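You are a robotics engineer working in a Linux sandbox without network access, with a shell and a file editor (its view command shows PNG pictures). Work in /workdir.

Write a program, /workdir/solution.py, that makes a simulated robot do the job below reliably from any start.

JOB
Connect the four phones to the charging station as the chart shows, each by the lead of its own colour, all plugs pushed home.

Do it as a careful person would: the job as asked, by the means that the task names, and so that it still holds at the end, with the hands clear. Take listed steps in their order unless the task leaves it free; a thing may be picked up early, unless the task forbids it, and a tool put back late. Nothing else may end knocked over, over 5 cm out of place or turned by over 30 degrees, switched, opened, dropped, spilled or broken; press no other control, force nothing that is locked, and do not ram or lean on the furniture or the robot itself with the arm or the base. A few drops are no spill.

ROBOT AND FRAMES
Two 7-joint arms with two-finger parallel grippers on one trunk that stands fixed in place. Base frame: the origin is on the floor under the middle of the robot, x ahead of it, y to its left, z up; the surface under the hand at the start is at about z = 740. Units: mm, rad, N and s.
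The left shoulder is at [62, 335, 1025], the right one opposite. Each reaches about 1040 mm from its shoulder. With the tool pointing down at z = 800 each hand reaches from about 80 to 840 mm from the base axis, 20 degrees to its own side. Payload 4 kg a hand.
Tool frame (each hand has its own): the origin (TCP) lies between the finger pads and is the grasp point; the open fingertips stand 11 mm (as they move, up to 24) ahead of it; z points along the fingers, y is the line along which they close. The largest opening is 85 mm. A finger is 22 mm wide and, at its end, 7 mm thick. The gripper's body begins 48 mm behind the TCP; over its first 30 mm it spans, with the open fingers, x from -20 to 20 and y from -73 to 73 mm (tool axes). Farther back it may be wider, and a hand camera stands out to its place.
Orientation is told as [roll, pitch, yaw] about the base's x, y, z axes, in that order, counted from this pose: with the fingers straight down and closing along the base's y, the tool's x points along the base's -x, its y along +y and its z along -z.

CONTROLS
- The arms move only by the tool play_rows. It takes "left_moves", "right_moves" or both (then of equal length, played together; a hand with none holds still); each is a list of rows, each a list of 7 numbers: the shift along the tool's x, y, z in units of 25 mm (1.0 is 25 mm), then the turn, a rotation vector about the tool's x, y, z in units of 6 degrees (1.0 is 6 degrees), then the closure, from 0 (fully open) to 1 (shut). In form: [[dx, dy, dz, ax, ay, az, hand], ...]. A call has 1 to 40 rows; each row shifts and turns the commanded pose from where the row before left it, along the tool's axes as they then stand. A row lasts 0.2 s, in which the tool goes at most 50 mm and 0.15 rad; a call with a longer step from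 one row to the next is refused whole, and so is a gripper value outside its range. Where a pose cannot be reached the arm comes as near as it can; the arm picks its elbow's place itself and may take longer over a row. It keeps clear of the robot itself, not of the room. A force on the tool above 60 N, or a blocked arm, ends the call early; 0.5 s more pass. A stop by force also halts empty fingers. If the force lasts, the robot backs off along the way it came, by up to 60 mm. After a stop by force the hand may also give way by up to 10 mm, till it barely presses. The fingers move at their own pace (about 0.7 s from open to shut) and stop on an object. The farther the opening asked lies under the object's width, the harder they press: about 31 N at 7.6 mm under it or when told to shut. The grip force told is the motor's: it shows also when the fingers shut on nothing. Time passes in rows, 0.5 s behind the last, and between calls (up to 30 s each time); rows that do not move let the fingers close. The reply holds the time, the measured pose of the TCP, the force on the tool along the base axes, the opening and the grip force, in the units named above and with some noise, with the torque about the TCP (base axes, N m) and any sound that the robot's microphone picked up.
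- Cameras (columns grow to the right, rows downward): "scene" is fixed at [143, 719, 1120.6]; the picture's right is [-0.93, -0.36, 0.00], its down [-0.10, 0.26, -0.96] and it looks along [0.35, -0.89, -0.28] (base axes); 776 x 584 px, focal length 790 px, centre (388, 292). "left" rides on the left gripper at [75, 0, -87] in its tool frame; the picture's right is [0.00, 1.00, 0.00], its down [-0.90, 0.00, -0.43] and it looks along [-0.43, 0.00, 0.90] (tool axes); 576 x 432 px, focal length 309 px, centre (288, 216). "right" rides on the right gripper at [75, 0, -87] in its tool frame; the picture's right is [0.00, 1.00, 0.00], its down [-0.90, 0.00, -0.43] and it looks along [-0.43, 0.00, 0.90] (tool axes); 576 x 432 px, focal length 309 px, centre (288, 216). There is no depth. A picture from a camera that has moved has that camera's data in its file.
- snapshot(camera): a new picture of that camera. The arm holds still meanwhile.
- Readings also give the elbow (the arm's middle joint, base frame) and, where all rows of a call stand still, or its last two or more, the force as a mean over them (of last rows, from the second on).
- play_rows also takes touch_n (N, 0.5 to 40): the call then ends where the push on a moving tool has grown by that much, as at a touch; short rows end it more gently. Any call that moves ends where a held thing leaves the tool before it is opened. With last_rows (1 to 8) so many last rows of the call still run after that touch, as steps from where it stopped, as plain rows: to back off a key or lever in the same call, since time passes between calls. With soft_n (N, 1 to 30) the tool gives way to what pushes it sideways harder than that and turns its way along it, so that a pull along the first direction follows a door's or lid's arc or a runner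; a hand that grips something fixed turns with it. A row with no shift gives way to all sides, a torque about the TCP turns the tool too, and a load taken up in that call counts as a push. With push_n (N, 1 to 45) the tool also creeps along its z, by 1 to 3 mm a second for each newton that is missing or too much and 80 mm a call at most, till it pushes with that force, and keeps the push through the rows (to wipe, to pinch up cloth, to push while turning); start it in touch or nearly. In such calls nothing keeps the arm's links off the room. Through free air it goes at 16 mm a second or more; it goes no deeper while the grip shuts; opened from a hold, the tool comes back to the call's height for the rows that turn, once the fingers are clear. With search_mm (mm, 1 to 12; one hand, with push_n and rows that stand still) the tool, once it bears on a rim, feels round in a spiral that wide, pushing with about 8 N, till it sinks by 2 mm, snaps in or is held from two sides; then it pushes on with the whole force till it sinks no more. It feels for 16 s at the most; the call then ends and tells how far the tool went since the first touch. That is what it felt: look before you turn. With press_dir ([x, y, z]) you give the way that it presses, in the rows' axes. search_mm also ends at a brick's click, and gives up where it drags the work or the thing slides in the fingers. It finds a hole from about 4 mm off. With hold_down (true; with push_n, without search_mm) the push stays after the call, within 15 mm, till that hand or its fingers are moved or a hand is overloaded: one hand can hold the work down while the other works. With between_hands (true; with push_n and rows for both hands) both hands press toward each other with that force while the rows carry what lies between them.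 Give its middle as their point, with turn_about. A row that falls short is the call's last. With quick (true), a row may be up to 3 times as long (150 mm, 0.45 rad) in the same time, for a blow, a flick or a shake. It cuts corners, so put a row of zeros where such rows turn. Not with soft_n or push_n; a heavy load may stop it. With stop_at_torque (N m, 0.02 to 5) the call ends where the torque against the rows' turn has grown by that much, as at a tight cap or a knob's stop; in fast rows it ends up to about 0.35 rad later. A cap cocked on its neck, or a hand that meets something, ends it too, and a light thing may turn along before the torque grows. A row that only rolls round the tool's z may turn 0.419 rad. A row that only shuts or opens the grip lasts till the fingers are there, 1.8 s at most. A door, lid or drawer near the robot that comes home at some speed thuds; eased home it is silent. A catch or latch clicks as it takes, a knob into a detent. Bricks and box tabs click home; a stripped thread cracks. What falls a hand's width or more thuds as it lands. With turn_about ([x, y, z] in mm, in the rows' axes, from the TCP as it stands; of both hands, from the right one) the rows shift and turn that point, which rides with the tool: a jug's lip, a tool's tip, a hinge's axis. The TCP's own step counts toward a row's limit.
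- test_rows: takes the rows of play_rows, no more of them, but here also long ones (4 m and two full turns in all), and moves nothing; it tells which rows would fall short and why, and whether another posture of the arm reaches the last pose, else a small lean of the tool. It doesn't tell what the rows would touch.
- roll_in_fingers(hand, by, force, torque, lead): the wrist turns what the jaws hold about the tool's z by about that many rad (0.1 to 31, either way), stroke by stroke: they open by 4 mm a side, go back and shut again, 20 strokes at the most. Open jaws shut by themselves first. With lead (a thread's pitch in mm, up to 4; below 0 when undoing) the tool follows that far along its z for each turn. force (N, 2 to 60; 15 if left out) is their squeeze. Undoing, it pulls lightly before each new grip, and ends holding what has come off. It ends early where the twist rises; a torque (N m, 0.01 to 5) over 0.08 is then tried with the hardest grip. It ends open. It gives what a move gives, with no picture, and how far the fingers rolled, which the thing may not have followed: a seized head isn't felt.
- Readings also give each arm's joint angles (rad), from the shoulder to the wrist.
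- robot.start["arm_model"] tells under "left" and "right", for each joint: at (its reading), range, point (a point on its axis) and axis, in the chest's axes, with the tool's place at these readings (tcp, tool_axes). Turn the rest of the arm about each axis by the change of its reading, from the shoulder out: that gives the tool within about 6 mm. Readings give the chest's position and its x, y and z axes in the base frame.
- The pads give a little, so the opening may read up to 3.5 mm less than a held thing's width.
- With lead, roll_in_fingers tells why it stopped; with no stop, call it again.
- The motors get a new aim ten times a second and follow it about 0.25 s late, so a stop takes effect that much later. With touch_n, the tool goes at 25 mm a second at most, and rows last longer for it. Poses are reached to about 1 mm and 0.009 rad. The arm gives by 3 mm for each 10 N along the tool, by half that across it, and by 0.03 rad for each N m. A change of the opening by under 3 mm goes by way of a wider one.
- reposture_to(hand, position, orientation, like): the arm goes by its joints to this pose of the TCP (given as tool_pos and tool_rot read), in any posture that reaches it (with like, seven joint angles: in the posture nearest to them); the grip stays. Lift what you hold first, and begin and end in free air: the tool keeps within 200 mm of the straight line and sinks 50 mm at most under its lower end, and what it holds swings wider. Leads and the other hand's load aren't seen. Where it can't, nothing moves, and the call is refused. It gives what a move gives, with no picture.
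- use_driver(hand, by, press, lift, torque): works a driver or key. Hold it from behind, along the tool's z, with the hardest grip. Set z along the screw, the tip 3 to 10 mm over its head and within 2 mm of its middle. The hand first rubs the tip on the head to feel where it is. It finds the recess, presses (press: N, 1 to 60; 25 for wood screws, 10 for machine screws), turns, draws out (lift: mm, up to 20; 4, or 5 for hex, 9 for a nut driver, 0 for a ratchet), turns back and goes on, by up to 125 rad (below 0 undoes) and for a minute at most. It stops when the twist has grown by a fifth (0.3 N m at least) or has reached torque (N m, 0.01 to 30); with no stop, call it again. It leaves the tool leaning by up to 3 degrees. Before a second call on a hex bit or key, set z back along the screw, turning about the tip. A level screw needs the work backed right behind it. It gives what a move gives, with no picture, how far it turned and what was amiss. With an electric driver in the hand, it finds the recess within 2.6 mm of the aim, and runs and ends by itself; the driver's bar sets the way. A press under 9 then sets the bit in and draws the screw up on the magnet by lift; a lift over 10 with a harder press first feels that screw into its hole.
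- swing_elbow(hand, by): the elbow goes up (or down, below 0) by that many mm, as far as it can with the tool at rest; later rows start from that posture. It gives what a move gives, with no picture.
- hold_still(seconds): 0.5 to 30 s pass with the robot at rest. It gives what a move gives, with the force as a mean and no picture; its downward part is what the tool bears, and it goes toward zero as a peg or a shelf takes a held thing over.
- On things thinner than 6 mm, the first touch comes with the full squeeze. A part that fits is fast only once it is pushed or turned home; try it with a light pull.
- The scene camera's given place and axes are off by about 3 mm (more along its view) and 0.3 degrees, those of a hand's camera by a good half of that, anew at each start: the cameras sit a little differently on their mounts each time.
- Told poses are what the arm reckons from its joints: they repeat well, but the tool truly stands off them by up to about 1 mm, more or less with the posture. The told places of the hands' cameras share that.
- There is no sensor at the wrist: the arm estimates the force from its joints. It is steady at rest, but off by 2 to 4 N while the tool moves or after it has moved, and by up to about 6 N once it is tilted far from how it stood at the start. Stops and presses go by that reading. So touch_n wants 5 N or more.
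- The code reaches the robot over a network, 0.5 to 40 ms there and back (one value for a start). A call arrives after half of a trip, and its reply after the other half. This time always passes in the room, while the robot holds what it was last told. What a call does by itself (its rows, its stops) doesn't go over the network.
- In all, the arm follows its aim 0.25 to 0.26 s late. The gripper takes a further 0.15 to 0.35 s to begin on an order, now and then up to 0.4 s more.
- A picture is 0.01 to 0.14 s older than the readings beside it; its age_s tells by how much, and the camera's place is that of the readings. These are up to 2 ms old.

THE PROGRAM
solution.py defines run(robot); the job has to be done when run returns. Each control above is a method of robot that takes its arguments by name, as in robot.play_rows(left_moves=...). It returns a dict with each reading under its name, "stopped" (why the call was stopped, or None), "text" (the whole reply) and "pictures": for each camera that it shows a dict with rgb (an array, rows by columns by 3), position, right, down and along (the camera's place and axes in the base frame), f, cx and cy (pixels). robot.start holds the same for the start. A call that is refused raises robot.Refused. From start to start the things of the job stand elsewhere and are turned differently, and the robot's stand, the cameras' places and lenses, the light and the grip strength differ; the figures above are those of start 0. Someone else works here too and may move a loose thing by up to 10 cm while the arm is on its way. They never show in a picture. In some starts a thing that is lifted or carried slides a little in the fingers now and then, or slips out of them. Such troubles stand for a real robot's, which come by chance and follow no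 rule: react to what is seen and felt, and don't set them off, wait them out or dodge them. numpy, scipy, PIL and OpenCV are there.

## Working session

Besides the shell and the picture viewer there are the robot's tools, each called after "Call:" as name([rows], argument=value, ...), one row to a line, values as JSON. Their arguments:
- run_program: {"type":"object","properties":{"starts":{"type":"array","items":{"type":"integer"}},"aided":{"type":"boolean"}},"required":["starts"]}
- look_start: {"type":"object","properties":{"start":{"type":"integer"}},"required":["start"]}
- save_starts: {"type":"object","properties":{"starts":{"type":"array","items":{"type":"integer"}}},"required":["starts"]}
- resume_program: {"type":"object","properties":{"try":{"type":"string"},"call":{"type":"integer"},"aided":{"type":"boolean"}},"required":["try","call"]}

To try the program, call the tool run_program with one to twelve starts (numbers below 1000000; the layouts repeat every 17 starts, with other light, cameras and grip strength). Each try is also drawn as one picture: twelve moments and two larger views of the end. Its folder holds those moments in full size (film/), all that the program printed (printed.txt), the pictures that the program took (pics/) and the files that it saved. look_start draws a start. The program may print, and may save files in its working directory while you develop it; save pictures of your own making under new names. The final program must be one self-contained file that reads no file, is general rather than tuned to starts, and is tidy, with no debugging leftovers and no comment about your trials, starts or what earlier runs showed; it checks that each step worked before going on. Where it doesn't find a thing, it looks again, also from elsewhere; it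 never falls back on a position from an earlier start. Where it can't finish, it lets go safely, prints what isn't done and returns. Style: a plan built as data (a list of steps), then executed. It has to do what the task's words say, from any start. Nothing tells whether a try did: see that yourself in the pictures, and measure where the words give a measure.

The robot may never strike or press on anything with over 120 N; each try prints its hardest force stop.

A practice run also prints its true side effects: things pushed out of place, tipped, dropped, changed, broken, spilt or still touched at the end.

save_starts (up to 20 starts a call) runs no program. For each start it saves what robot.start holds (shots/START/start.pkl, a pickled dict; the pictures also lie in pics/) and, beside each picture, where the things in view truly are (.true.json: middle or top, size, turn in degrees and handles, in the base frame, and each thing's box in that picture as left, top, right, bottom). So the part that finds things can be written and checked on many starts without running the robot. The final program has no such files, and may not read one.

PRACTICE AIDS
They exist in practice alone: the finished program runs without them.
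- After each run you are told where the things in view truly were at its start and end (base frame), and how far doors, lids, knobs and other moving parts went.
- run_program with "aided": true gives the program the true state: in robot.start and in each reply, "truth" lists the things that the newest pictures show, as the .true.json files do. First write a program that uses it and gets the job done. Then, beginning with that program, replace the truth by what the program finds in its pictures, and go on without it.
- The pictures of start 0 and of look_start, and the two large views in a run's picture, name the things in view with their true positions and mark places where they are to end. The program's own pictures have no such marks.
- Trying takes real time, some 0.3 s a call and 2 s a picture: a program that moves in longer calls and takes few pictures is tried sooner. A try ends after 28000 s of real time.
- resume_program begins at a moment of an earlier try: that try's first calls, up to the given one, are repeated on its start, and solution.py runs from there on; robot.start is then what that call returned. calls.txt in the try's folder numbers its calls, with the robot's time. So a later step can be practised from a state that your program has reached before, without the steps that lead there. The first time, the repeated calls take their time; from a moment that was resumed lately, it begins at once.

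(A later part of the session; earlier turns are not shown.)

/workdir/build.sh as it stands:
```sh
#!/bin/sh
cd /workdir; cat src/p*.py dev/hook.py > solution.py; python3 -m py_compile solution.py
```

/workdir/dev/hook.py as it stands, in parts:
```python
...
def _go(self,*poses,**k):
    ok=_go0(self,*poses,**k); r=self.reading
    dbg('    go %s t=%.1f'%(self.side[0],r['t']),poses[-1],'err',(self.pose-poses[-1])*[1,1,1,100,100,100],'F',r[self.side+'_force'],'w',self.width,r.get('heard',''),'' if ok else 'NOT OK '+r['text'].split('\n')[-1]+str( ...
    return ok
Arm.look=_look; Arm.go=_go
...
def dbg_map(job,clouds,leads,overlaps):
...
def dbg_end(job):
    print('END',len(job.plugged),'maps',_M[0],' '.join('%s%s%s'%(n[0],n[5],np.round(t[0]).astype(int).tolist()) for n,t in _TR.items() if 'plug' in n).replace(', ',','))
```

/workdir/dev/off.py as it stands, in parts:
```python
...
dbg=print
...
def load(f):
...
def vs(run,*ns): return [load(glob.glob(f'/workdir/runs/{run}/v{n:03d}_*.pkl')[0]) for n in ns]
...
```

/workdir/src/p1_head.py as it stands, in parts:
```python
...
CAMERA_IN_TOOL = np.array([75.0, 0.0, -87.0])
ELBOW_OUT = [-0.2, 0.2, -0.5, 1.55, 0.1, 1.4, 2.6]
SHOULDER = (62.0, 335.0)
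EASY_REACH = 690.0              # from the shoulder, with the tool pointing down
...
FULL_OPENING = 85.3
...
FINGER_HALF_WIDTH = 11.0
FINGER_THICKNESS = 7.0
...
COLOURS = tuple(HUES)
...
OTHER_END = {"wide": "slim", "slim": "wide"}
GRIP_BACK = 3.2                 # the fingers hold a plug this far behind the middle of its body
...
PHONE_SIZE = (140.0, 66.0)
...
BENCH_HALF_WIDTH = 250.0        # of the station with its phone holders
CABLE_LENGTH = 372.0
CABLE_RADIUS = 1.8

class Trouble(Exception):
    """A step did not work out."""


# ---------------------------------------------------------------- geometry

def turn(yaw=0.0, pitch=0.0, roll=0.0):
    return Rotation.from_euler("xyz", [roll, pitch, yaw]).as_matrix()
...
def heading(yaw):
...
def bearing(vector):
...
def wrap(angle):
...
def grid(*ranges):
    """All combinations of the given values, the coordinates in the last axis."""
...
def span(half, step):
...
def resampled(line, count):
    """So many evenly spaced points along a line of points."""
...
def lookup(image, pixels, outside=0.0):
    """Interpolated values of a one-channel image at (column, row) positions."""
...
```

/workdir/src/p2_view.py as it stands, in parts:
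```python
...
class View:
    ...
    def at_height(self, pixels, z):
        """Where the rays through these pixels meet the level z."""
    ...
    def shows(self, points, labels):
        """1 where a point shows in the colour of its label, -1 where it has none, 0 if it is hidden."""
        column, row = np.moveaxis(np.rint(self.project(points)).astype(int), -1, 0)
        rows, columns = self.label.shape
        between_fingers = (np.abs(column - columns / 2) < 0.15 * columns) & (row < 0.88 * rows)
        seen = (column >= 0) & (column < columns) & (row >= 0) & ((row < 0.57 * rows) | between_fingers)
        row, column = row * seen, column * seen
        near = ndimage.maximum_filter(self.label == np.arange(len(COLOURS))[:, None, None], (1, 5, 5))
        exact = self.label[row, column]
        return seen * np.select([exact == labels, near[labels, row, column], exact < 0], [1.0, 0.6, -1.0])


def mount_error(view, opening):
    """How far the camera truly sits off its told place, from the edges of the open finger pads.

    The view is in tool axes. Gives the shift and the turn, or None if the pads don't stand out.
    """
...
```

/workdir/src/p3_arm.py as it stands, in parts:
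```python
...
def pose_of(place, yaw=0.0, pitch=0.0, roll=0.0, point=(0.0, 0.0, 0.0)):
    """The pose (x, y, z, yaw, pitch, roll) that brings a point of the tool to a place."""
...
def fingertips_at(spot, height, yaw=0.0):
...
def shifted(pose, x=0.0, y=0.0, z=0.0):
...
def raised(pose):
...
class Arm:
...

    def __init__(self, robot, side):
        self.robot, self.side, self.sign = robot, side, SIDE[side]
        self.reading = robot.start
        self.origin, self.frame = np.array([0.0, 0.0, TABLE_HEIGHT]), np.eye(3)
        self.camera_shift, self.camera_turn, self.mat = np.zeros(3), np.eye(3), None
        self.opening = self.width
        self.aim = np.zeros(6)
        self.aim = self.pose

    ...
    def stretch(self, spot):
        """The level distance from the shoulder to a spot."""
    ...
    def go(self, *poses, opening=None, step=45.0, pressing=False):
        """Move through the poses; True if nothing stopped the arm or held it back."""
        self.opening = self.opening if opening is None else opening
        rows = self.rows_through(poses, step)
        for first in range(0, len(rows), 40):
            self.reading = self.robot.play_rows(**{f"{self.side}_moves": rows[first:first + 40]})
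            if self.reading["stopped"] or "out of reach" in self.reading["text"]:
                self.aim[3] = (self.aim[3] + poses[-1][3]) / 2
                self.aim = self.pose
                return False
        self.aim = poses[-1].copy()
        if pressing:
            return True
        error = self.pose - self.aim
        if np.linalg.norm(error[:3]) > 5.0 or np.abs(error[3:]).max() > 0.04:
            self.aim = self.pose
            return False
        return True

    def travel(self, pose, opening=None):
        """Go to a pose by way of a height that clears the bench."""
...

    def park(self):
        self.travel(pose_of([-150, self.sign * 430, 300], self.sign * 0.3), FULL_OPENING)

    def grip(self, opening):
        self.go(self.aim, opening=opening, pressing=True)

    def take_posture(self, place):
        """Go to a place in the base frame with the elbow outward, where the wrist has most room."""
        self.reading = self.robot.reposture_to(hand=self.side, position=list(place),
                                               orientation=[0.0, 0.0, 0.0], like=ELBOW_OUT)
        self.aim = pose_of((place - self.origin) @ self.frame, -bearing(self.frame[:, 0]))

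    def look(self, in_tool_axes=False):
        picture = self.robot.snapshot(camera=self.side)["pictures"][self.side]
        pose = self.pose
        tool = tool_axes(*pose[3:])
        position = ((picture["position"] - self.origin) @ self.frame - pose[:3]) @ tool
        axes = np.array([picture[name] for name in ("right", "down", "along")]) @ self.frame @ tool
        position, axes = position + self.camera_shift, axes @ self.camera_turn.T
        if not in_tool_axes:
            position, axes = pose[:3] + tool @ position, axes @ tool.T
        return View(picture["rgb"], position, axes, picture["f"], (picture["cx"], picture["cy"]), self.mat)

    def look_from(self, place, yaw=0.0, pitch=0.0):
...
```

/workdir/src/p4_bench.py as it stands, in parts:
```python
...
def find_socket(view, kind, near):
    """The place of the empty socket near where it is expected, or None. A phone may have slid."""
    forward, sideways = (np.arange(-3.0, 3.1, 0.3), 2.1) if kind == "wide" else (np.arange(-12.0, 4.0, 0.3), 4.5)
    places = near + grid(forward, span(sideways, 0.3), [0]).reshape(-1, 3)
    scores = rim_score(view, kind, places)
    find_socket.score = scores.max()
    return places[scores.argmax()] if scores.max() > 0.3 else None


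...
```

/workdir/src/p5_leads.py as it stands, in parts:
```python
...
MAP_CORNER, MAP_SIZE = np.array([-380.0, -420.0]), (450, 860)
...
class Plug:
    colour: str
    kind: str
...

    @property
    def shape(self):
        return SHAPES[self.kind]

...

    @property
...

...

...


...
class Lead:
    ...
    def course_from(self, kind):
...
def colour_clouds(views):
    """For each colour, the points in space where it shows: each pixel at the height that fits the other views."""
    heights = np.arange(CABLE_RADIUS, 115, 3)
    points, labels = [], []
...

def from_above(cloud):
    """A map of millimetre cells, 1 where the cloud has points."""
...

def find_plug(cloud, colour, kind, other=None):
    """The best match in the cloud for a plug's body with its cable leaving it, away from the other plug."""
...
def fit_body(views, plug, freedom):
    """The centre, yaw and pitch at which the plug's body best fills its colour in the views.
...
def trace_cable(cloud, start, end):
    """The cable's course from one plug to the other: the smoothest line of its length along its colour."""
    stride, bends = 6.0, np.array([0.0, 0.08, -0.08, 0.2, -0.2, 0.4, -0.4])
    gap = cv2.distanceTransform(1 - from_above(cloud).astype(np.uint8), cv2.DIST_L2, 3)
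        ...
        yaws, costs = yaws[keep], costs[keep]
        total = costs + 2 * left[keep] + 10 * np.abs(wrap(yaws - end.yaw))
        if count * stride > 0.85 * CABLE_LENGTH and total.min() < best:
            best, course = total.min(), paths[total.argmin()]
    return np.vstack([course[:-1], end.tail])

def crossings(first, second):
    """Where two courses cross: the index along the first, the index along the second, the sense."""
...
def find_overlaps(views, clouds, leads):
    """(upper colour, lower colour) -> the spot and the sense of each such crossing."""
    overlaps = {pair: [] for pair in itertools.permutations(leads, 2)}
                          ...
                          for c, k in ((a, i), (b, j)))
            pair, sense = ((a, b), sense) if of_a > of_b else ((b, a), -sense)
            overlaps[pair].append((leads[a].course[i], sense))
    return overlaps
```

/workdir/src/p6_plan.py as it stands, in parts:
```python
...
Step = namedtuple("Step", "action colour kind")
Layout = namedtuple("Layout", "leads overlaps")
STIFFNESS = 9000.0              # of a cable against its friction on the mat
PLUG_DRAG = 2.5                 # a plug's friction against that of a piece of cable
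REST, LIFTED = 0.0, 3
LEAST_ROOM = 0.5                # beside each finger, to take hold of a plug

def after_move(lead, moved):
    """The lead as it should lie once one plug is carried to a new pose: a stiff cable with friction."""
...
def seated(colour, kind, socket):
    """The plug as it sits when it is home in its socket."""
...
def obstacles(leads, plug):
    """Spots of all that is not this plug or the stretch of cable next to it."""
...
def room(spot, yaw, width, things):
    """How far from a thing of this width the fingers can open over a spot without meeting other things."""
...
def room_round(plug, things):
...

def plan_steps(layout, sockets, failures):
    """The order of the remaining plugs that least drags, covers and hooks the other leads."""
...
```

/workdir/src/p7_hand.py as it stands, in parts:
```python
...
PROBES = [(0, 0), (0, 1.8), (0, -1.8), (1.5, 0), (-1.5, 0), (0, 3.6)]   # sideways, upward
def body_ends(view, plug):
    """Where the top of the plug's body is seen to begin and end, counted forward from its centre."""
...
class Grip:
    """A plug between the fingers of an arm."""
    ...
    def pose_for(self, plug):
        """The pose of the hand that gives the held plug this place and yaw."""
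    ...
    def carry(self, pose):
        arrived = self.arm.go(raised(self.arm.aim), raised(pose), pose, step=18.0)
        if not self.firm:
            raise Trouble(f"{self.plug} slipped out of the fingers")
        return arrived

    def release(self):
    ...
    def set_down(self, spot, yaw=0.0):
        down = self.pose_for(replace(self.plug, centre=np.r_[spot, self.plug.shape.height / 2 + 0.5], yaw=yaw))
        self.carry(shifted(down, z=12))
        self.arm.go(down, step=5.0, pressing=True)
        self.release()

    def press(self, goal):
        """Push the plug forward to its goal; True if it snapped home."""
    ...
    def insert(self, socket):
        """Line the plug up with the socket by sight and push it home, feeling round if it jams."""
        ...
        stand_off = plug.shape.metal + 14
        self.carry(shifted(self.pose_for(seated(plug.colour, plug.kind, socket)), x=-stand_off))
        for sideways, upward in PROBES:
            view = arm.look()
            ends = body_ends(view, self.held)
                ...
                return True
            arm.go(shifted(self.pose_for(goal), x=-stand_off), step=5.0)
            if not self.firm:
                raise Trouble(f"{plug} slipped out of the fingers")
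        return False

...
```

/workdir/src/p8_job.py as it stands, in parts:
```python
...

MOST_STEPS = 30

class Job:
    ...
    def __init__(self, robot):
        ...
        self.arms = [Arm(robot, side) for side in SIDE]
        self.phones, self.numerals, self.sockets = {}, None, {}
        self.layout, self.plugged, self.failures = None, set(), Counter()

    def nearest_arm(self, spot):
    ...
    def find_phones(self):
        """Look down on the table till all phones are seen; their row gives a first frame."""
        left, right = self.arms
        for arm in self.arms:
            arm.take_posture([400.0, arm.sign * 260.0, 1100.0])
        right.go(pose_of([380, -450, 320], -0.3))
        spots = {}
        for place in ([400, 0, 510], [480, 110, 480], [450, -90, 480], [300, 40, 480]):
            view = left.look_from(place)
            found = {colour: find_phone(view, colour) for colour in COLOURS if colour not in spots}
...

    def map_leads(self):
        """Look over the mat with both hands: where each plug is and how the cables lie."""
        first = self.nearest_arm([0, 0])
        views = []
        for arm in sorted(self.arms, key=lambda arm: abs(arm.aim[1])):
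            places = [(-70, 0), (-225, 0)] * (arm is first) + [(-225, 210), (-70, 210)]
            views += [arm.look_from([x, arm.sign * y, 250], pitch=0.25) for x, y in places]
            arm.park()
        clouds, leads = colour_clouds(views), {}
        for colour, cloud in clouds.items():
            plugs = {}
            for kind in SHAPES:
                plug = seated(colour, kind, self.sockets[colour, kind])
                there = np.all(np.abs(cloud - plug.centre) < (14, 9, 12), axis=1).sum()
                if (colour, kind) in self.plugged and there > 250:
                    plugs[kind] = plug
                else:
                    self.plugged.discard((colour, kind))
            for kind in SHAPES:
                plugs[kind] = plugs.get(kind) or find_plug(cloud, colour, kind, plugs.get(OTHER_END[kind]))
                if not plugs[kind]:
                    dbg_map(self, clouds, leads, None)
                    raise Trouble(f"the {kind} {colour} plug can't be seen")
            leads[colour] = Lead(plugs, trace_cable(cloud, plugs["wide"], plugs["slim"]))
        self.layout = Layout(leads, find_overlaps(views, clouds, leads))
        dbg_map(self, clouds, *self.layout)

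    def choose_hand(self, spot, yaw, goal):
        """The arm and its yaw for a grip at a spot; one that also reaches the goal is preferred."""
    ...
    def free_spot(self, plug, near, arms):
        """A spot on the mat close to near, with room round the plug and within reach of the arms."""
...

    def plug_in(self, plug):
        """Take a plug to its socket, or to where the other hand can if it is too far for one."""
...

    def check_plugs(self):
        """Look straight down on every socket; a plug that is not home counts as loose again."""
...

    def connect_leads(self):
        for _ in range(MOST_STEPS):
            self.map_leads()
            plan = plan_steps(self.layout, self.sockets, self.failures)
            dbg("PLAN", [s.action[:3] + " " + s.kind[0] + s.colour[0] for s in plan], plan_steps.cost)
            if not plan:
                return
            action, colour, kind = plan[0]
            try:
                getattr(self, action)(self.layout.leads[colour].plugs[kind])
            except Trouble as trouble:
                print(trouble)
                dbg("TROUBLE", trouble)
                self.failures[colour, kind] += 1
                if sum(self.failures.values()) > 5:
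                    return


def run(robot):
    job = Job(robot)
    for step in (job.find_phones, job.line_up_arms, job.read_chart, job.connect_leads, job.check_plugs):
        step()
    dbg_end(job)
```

View /workdir/v/b.png

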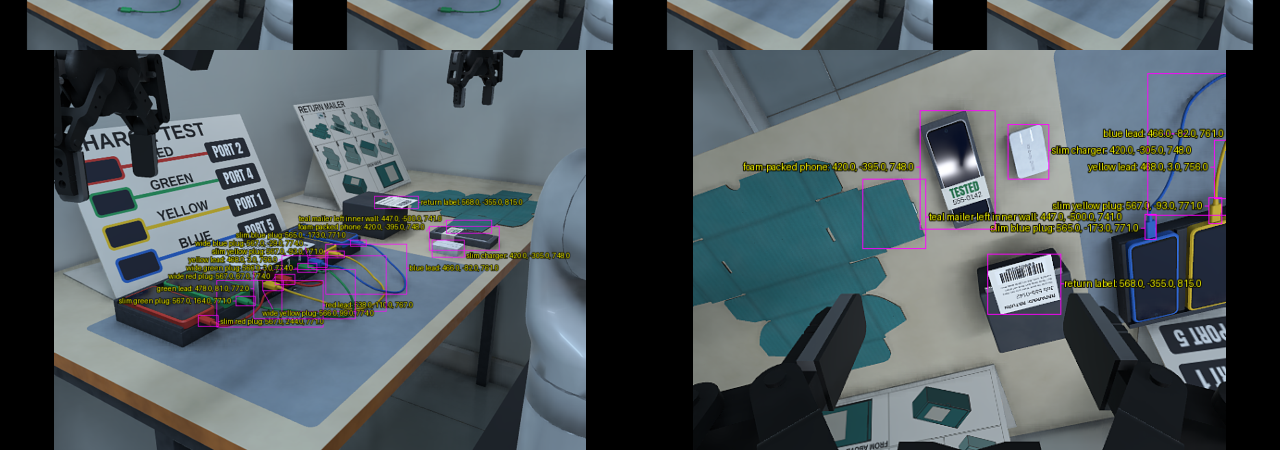

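```bash
cd /workdir && python3 - <<'E'
def sub(f,*pairs):
    s=open(f).read()
    for a,b in pairs:
        assert a in s,(f,a[:60]); s=s.replace(a,b)
    open(f,'w').write(s)
def between(f,a,b,new):
    s=open(f).read(); i=s.index(a); j=s.index(b,i) if b else len(s); open(f,'w').write(s[:i]+new+s[j:])
open('dev/ed.py','w').write('''def sub(f,*pairs):
    s=open(f).read()
    for a,b in pairs:
        assert a in s,(f,a[:60]); s=s.replace(a,b)
    open(f,'w').write(s)
def between(f,a,b,new):
    s=open(f).read(); i=s.index(a); j=s.index(b,i) if b else len(s); open(f,'w').write(s[:i]+new+s[j:])
''')
sub('src/p1_head.py',("[-0.2, 0.2, -0.5, 1.55, 0.1, 1.4, 2.6]","[-0.9, 0.55, -1.1, 1.5, 0.45, 1.4, 2.6]"),
 ("CABLE_RADIUS = 1.8","CABLE_POINTS = 63               # by which a cable's course is told\nCABLE_RADIUS = 1.8"))
between('src/p3_arm.py',"    def park(self):","    def grip(",'''    def park(self):
        """Stand clear with the elbow outward, where the joints have most room."""
        place = np.array([470.0, self.sign * 470.0, 1060.0])
        pose = pose_of((place - self.origin) @ self.frame, -bearing(self.frame[:, 0]))
        if np.allclose(self.aim, pose):
            return
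        if self.aim[2] < 250:
            self.travel(pose, FULL_OPENING)
        self.reading = self.robot.reposture_to(hand=self.side, position=place.tolist(),
                                               orientation=[0.0, 0.0, 0.0], like=ELBOW_OUT)
        self.aim = pose

''')
between('src/p3_arm.py',"    def take_posture","    def look(","")
sub('src/p4_bench.py',("""(np.arange(-3.0, 3.1, 0.3), 2.1) if kind == "wide" else (np.arange(-12.0, 4.0, 0.3), 4.5)
    places = near + grid(forward, span(sideways, 0.3), [0]).reshape(-1, 3)""","X"),("    forward, sideways = X","    places = near + grid(span(7.5, 0.3) - 1.5, span(4.5, 0.3), [0]).reshape(-1, 3)"))
sub('src/p5_leads.py',("np.arange(CABLE_RADIUS, 115, 3)","np.arange(CABLE_RADIUS, 72, 3)"),
 ("np.array([0.0, 0.08, -0.08, 0.2, -0.2, 0.4, -0.4])","np.array([0.0, 0.08, -0.08, 0.2, -0.2, 0.4, -0.4, 0.7, -0.7])"),
 ("10 * np.abs(wrap(yaws - end.yaw))\n        if count * stride > 0.85 * CABLE_LENGTH and total.min() < best:","10 * np.abs(wrap(yaws - end.yaw)) + 0.3 * abs(count * stride - CABLE_LENGTH)\n        if total.min() < best:"),
 ("    return np.vstack([course[:-1], end.tail])","    return resampled(np.vstack([course[:-1], end.tail]), CABLE_POINTS)"),
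 ('-> the spot and the sense of each such crossing','-> for each such crossing, its index along the lower and its sense'),
 ("""            pair, sense = ((a, b), sense) if of_a > of_b else ((b, a), -sense)
            overlaps[pair].append((leads[a].course[i], sense))
""","""            if of_a > of_b:
                overlaps[a, b].append((j, sense))
            else:
                overlaps[b, a].append((i, -sense))
"""),
 ("def find_plug(",'''def phone_slide(cloud, socket):
    """How far the phone with this socket has been drawn out of its holder."""
    image, half = cv2.dilate(from_above(cloud), np.ones((7, 3))), PHONE_SIZE[1] / 2 - 1.5
    for slide in range(100, 5, -1):
        parts = [grid([1 - slide], span(half - 5, 1)), grid(np.arange(2 - slide, -3), [-half, half])]
        if all(lookup(image, part + socket[:2] - MAP_CORNER).mean() > 0.85 for part in parts):
            return slide
    return 0


def is_seen(views, plug):
    """Whether the views show the plug's colour where its body should be."""
    points = plug.centre + grid(span(8, 4), span(3, 3), [0]).reshape(-1, 3)
    votes = np.array([view.shows(points, COLOURS.index(plug.colour)) for view in views])
    return np.sum(votes > 0) > 2 * np.sum(votes < 0)


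def find_plug('''))
sub('src/p2_view.py',("""        near = ndimage.maximum_filter(self.label == np.arange(len(COLOURS))[:, None, None], (1, 5, 5))
        exact = self.label[row, column]
        return seen * np.select([exact == labels, near[labels, row, column], exact < 0], [1.0, 0.6, -1.0])
""","""        exact = self.label[row, column]
        return seen * np.select([exact == labels, self.near[labels, row, column], exact < 0], [1.0, 0.6, -1.0])

    @cached_property
    def near(self):
        \"\"\"For each colour, the pixels that have it or lie next to one that has.\"\"\"
        return ndimage.maximum_filter(self.label == np.arange(len(COLOURS))[:, None, None], (1, 5, 5))
"""))
sub('src/p6_plan.py',("9000.0 ","30000.0"),("PLUG_DRAG = 2.5","PLUG_DRAG = 6.0"),("REST, LIFTED = 0.0, 3\n","REST, LIFTED = 1.0, 5\nLONGEST_PULL = 150.0            # a plug can be drawn out from under what crosses its cable this near to it\n"))
between('src/p6_plan.py',"def plan_steps",None,'''def from_end(kind, index):
    """The length of cable between a plug and a point of the course."""
    share = index / (CABLE_POINTS - 1)
    return CABLE_LENGTH * (share if kind == "wide" else 1 - share)


def covers(overlaps, colour, kind):
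    """The leads that lie across the cable close to a plug, and how far from it."""
    found = [(upper, from_end(kind, index)) for (upper, lower), marks in overlaps.items()
             if lower == colour for index, _ in marks]
    return [(upper, length) for upper, length in found if length < LONGEST_PULL]


def plan_steps(layout, sockets, awkward, failures):
    """The steps for the loose plugs, in the order that least drags, covers and hooks the other leads."""
    @cache
    def plugged_in(lead, kind):
        colour = lead.plugs[kind].colour
        return after_move(lead, seated(colour, kind, sockets[colour, kind]))

    @cache
    def meeting(moved, other):
        return crossings(moved.course, other.course), cKDTree(moved.course).query(other.course)[0].min()

    def outcome(leads, overlaps, colour, kind, cleared):
        """The cost of a move and the layout after it; crossings up to cleared are undone beforehand."""
        after, overlaps = plugged_in(leads[colour], kind), dict(overlaps)
        was, now = (lead.plugs[OTHER_END[kind]] for lead in (leads[colour], after))
        cost = 1.5 * max(abs(now.yaw) - max(abs(was.yaw), 0.6), 0) + np.linalg.norm(now.tail - was.tail) / 60
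        cost += 4 * (not now.plugged and after.course[0, 1] < after.course[-1, 1] + 15)
        for other in (name for name in leads if name != colour):
            found, gap = meeting(after, leads[other])
            over, under, hooks = list(found), [], 0
            for index, sense in overlaps[other, colour]:
                if from_end(kind, index) < cleared:
                    continue
                cost += 0.7 + 3 * max(1 - from_end(kind, index) / 200, 0)
                same = min((c for c in over if c[2] == -sense), key=lambda c: abs(c[0] - index), default=None)
                if same:
                    over.remove(same)
                hooks += 0 if same else sense
                under.append((same[0] if same else index, sense))
            cost += abs(hooks) * (6 + gap / 15) + 1.5 * bool(over and under)
            overlaps[other, colour] = under if found or hooks else []
            overlaps[colour, other] = [(index, sense) for _, index, sense in over]
        return cost, Layout({**leads, colour: after}, overlaps)

    def choices(leads, overlaps, colour, kind):
        plug, step = leads[colour].plugs[kind], Step("plug_in", colour, kind)
        space = -np.inf if (colour, kind) in awkward else room_round(plug, obstacles(leads, plug))
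        buried = [length for _, length in covers(overlaps, colour, kind)]
        if space >= LEAST_ROOM:
            cost, after = outcome(leads, overlaps, colour, kind, 0)
            yield cost + max(1 - space / 12, 0), [step], after
        if space < LEAST_ROOM or buried:
            cost, after = outcome(leads, overlaps, colour, kind, LONGEST_PULL)
            length = 50 + max(buried, default=0)
            cost += 0.8 + length / 100 + max(NEAREST_TO_EDGE - plug.spot(-length)[0], 0) / 6
            yield cost, [Step("pull_free", colour, kind), step], after

    def loose(leads):
        return [(colour, kind) for colour in leads for kind in SHAPES if not leads[colour].plugs[kind].plugged]

    beam = [(0.0, [], layout)]
    for depth in range(len(loose(layout.leads))):
        longer = [(total + (cost + 3 * failures[key] * (depth == 0)) * 0.97 ** depth, plan + steps, after)
                  for total, plan, state in beam for key in loose(state.leads)
                  for cost, steps, after in choices(*state, *key)]
        best = {}
        for entry in sorted(longer, key=lambda entry: entry[0]):
            best.setdefault((*entry[2].leads.values(), *map(len, entry[2].overlaps.values())), entry)
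        beam = list(best.values())[:150]
    plan_steps.cost = beam[0][0]
    return beam[0][1]


def plan_pull(layout, plug):
    """Where to pinch a plug's cable, at what yaw, and the shift that brings the plug into the open."""
    things, above = obstacles(layout.leads, plug), covers(layout.overlaps, plug.colour, plug.kind)
    course = layout.leads[plug.colour].course_from(plug.kind)
    foreign = [lead.points for colour, lead in layout.leads.items() if colour != plug.colour]
    first = 3 + int(max((length for _, length in above), default=0) / from_end("wide", 1))

    def pinch(index):
        return course[index], bearing(course[index - 2] - course[index + 2])

    def ease(index):
        space = room(*pinch(index), 2 * CABLE_RADIUS, np.vstack([course[index + 8:], *foreign]))
        return min(space, 6) + 5 * min(space + 2, 0) - 0.5 * abs(index - first) - 12 * (index < first)

    index = max(range(3, first + 12), key=ease)
    spot, yaw = pinch(index)
    end = np.vstack([plug.spot(plug.shape.body), course[:index:2]])

    def gain(shift):
        moved = replace(plug, centre=plug.centre + np.r_[shift, 0])
        left = sum(len(crossings(end + shift, layout.leads[upper].course)) for upper in dict(above))
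        outside = max(NEAREST_TO_EDGE - moved.centre[0], -BENCH_HALF_WIDTH - 30 - moved.centre[1], 0)
        return np.clip(room_round(moved, things), -15, 12) - 25 * left - outside - np.linalg.norm(shift) / 10

    away = bearing(spot - plug.centre[:2])
    shifts = [length * heading(away + swerve) for swerve in (0, 0.3, -0.3, 0.6, -0.6) for length in range(20, 220, 8)]
    shift = max(shifts, key=lambda shift: gain(shift) - 5 * abs(wrap(bearing(shift) - away)))
    return spot, yaw, shift + 8 * heading(bearing(shift))


''')
sub('src/p6_plan.py',("LEAST_ROOM = 0.5 ","NEAREST_TO_EDGE = -235.0        # a plug is left no nearer to the table's edge than this\nLEAST_ROOM = 0.5 "))
between('src/p7_hand.py',"    def __init__","    @property\n    def firm",'''    def __init__(self, arm, plug, yaw):
        """Close in on the plug with two looks, take hold of it and check the hold."""
        self.arm, shape = arm, plug.shape
        view = arm.look_from([*plug.spot(-9), 187], yaw)
        pose, filled = fit_body([view], plug, [5, 5, 0, 0.2, 0])
        if filled < 0.6:
            raise Trouble(f"{plug} is not where it was")
        plug = replace(plug, centre=pose[:3], yaw=yaw + wrap(pose[3] - yaw))
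        foreign = np.argwhere(~np.isin(view.label, (-1, COLOURS.index(plug.colour))) & ~view.near[COLOURS.index(plug.colour)])
        things = view.at_height(np.vstack([foreign[:, ::-1], (0, 0)]), plug.centre[2])[:, :2]
        space = room_round(plug, things) + CABLE_RADIUS
        if space < -FINGER_THICKNESS / 2:
            raise Awkward(f"there is no room for the fingers beside {plug}")
        opening = shape.width + np.clip(space + 2, 4.5, 10)
        arm.travel(fingertips_at(plug.spot(-GRIP_BACK), plug.centre[2] + 36, plug.yaw), opening)
        pose, filled = fit_body([view, arm.look()], plug, [4, 4, 6, 0.1, 0])
        dbg("   fit", plug.centre, pose, filled, space)
        if filled < 0.6:
            raise Trouble(f"{plug} has moved")
        if pose[2] < shape.height / 2 + 3:
            pose[2] = shape.height / 2
        self.plug = plug = replace(plug, centre=pose[:3], yaw=pose[3])
        down = fingertips_at(plug.spot(-GRIP_BACK), plug.centre[2] - shape.height / 2 + 0.3, plug.yaw)
        if not (arm.go(shifted(down, z=12), step=12.0) and arm.go(down, step=4.0, pressing=True)):
            raise Awkward(f"the fingers did not get down to {plug}")
        arm.grip(0.0)
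        self.height = arm.pose[2] - plug.centre[2]
        self.back = GRIP_BACK
        self.ends = body_ends(arm.look(), self.held)
        dbg("   ends", self.ends, "height", self.height, "width", arm.width)
        if not self.firm:
            arm.grip(opening)
            raise Awkward(f"the fingers did not close squarely on {plug}")

''')
sub('src/p1_head.py',('''    """A step did not work out."""
''','''    """A step did not work out."""


class Awkward(Trouble):
    """A plug can't be taken as it lies."""
'''))
sub('src/p7_hand.py',('''        arrived = self.arm.go(raised(self.arm.aim), raised(pose), pose, step=18.0)
        if not self.firm:
            raise Trouble(f"{self.plug} slipped out of the fingers")
        return arrived
''','''        return self.arm.go(raised(self.arm.aim), raised(pose), pose, step=18.0)
'''),('''        self.carry(shifted(down, z=12))
        self.arm.go(down, step=5.0, pressing=True)
''','''        if self.carry(shifted(down, z=12)):
            self.arm.go(down, step=5.0, pressing=True)
'''),('''        self.carry(shifted(self.pose_for(seated(plug.colour, plug.kind, socket)), x=-stand_off))
        for sideways, upward in PROBES:
''','''        if not self.carry(shifted(self.pose_for(seated(plug.colour, plug.kind, socket)), x=-stand_off)):
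            raise Trouble(f"{plug} did not get to its socket")
        for sideways, upward in PROBES:
            if not self.firm:
                raise Trouble(f"{plug} slipped in the fingers")
'''),('''                return True
            arm.go(shifted(self.pose_for(goal), x=-stand_off), step=5.0)
            if not self.firm:
                raise Trouble(f"{plug} slipped out of the fingers")
        return False
''','''                return
            arm.go(shifted(self.pose_for(goal), x=-stand_off), step=5.0)
        raise Trouble(f"{plug} did not go in")
'''))
f='src/p8_job.py'
sub(f,('''        left, right = self.arms
        for arm in self.arms:
            arm.take_posture([400.0, arm.sign * 260.0, 1100.0])
        right.go(pose_of([380, -450, 320], -0.3))
''','''        for arm in self.arms:
            arm.park()
'''),("left.look_from(place)","self.arms[0].look_from(place)"),
("        self.phones, self.numerals, self.sockets = {}, None, {}\n        self.layout, self.plugged, self.failures = None, set(), Counter()","        self.numerals, self.sockets, self.slides, self.layout = None, {}, {}, None\n        self.plugged, self.awkward, self.failures = set(), set(), Counter()"))
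between(f,"    def map_leads","    def choose_hand",'''    def map_leads(self):
        """Look over the mat with both hands: where each plug is and how the cables lie."""
        central, views = self.nearest_arm([0, 0]), []
        for arm in sorted(self.arms, key=lambda arm: arm.aim[2]):
            places = [(-65, 0, 0.27), (-160, 0, 0.45)] * (arm is central) + [(-160, 180, 0.45), (-65, 180, 0.27)]
            views += [arm.look_from([x, arm.sign * y, 285], pitch=pitch) for x, y, pitch in places]
            arm.park()
        clouds, leads = colour_clouds(views), {}
        self.slides = {colour: phone_slide(clouds[colour], self.sockets[colour, "slim"]) for colour in COLOURS}
        if any(self.slides.values()):
            dbg_map(self, clouds, leads, None)
            return
        self.plugged = {key for key in self.plugged if is_seen(views, seated(*key, self.sockets[key]))}
        for colour, cloud in clouds.items():
            plugs = {kind: seated(colour, kind, self.sockets[colour, kind])
                     for kind in SHAPES if (colour, kind) in self.plugged}
            for kind in SHAPES:
                plugs[kind] = plugs.get(kind) or find_plug(cloud, colour, kind, plugs.get(OTHER_END[kind]))
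                if not plugs[kind]:
                    dbg_map(self, clouds, leads, None)
                    raise Trouble(f"the {kind} {colour} plug can't be seen")
            leads[colour] = Lead(plugs, trace_cable(cloud, plugs["wide"], plugs["slim"]))
        self.layout = Layout(leads, find_overlaps(views, clouds, leads))
        dbg_map(self, clouds, *self.layout)

''')
between(f,"    def plug_in","    def check_plugs",'''    def plug_in(self, colour, kind):
        """Take a plug to its socket, or to where the other hand can if it is too far for one."""
        plug, socket = self.layout.leads[colour].plugs[kind], self.sockets[colour, kind]
        home = seated(colour, kind, socket)
        arm, yaw = self.choose_hand(plug.spot(-GRIP_BACK), plug.yaw, socket)
        grip = Grip(arm, plug, yaw)
        if np.linalg.norm(grip.plug.centre - home.centre) < 12:
            grip.press(home)
        elif arm.stretch(socket) > EASY_REACH:
            grip.set_down(self.free_spot(plug, socket, [arm, self.nearest_arm(socket)]))
            return
        else:
            try:
                grip.insert(socket)
            except Trouble:
                grip.set_down(self.free_spot(plug, arm.pose, [arm]))
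                raise
        grip.release()
        self.plugged.add((colour, kind))

    def pull_free(self, colour, kind):
        """Draw a plug by its cable out of a tight place or from under other leads."""
        plug = self.layout.leads[colour].plugs[kind]
        spot, yaw, shift = plan_pull(self.layout, plug)
        dbg("   pull", spot, yaw, shift)
        arm, yaw = self.choose_hand(spot, yaw, spot + shift)
        down = fingertips_at(spot, 0.3, yaw)
        self.awkward.discard((colour, kind))
        if not (arm.travel(shifted(down, z=15), opening=14.0) and arm.go(down, step=4.0, pressing=True)):
            raise Trouble(f"the fingers did not get down to the cable of {plug}")
        arm.grip(0.0)
        arm.look()
        held = 1.0 < arm.width < 5.5
        if held:
            arm.go(shifted(down, *shift / 5, 10), shifted(down, *shift, 10), shifted(down, *shift, 4), step=8.0)
        arm.grip(14.0)
        if not held:
            raise Trouble(f"the fingers missed the cable of {plug}")

    def push_back(self, colour, kind):
        """Slide a phone back into its holder, a finger to each side of its socket."""
        socket = self.sockets[colour, kind]
        arm = self.nearest_arm(socket)
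        home = fingertips_at(socket - [FINGER_HALF_WIDTH - 2, 0, 0], socket[2] - 3)
        if arm.travel(shifted(home, x=-self.slides[colour] - 10), opening=28.0):
            arm.go(home, shifted(home, x=-6), step=4.0, pressing=True)

''')
between(f,"    def connect_leads","def run",'''    def connect_leads(self):
        for _ in range(MOST_STEPS):
            self.map_leads()
            plan = [Step("push_back", colour, "slim") for colour, slide in self.slides.items() if slide]
            plan = plan or plan_steps(self.layout, self.sockets, self.awkward, self.failures)
            dbg("PLAN", [s.action[:3] + " " + s.kind[0] + s.colour[0] for s in plan], plan_steps.cost)
            if not plan:
                return
            action, colour, kind = plan[0]
            try:
                getattr(self, action)(colour, kind)
            except Trouble as trouble:
                print(trouble)
                dbg("TROUBLE", trouble)
                self.failures[colour, kind] += 1
                if isinstance(trouble, Awkward):
                    self.awkward.add((colour, kind))
                if sum(self.failures.values()) > 4:
                    return


''')
sub(f,("MOST_STEPS = 30","MOST_STEPS = 20"))
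sub('dev/hook.py',("""'' if ok else 'NOT OK '+r['text'].split('\\n')[-1]+str(r[self.side+'_joint angles']))""","""'q',np.round(r[self.side+'_joint angles'],1),'' if ok else 'NOT OK '+str(r['stopped'])+str([k for k in r if 'reach' in k]))"""),
("""' '.join('%s%s%s'%(n[0],n[5],np.round(t[0]).astype(int).tolist()) for n,t in _TR.items() if 'plug' in n).replace(', ',','))""",")"))
E
cat > dev/lg.sh <<'E'
#!/bin/sh
grep -vE "^    go|LOOK|^TRUE|^MAP|home\?|^socket" /workdir/runs/$1/log.txt | sed -E "s/([0-9]\.[0-9])[0-9]+/\1/g; s/[',]//g; s/plu //g; s/ +/ /g" | awk '/^PLAN/{printf "\n"} {printf "%s |",$0}' | sed -E 's/fit \[[^]]*\]/fit/'; echo
E
chmod +x dev/lg.sh
cat >> dev/off.py <<'E'
SOCK={}
for c,p,v in (('red',32,208),('green',-32,128),('yellow',64,-128),('blue',-64,-208)): SOCK[c,'wide']=np.array([0,p,33.8]); SOCK[c,'slim']=np.array([.6,v,30.9])
def short(plan): return ' '.join(('PULL-' if s.action=='pull_free' else '' if s.action=='plug_in' else s.action+'-')+s.kind[0]+s.colour[0] for s in plan)
def layout_of(V,plugged=()):
    C=colour_clouds(V); L={}
    for c in COLOURS:
        P={k:seated(c,k,SOCK[c,k]) for k in SHAPES if is_seen(V,seated(c,k,SOCK[c,k]))}
        for k in SHAPES: P[k]=P.get(k) or find_plug(C[c],c,k,P.get(OTHER_END[k]))
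        L[c]=Lead(P,trace_cable(C[c],P['wide'],P['slim']))
    return C,Layout(L,find_overlaps(V,C,L))
def mapviews(run,m): return [load(f) for f in sorted(glob.glob(f'/workdir/runs/{run}/v*map_leads.pkl'))[6*m-6:6*m]]
E
cat > /tmp/t.py <<'E'
exec(open('/workdir/dev/off.py').read())
import time
for name,V in [(r,vs(f'009_start{r}',8,9,10,11,21,22)) for r in (0,3,4,6,13)]+[(f'9/{m}',mapviews('010_start9',m)) for m in (1,5,12)]:
    C,Y=layout_of(V); t=time.time(); plan=plan_steps(Y,SOCK,set(),Counter())
    print(name,short(plan),round(plan_steps.cost,1),round(time.time()-t,1),[phone_slide(C[c],SOCK[c,'slim']) for c in COLOURS],plan_pull(Y,Y.leads[plan[0].colour].plugs[plan[0].kind]) if plan[0].action=='pull_free' else '')
for m in (16,18,21):
    C=colour_clouds(mapviews('010_start9',m)); print([phone_slide(C[c],SOCK[c,'slim']) for c in COLOURS])
E
python3 /tmp/t.py; ./build.sh
```

```text
0 sg sy sb wb PULL-wg wg wr PULL-sr sr PULL-wy wy 7.0 1.0 [0, 0, 0, 0] 
3 sb wb sg wg wr PULL-sr sr PULL-wy wy sy 7.5 1.0 [0, 0, 0, 0] 
4 PULL-wr wr PULL-sr sr sy sg sb PULL-wb wb wg wy 5.6 0.9 [0, 0, 0, 0] (array([-134.78,   58.68]), np.float64(0.0441200254622541), array([-33.9, -12.1]))
6 PULL-wy wy sy wr PULL-sr sr PULL-sg sg wg PULL-sb sb PULL-wb wb 13.5 1.2 [0, 0, 0, 0] (array([-221.83,  -34.14]), np.float64(0.08188886146424129), array([-59.54,  -7.43]))
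13 wr sy sb wb PULL-sr sr PULL-sg sg wg wy 6.5 1.4 [0, 0, 0, 0] 
9/1 wy sy sg wg PULL-wb wb PULL-wr wr sr PULL-sb sb 7.2 1.4 [0, 0, 0, 0] 
9/5 PULL-sb sb PULL-wb wb PULL-wr wr PULL-sr sr 8.1 0.1 [0, 0, 0, 0] (array([-165.84,  -85.94]), np.float64(0.021031385499807216), array([-76.  ,   0.06]))
9/12 PULL-sr sr 1.7 0.0 [0, 0, 0, 0] (array([-177.35,  -89.69]), np.float64(-0.947315774823564), array([-53.34,  64.89]))
[0, 37, 0, 0]
[0, 48, 0, 0]
[0, 54, 0, 0]
```

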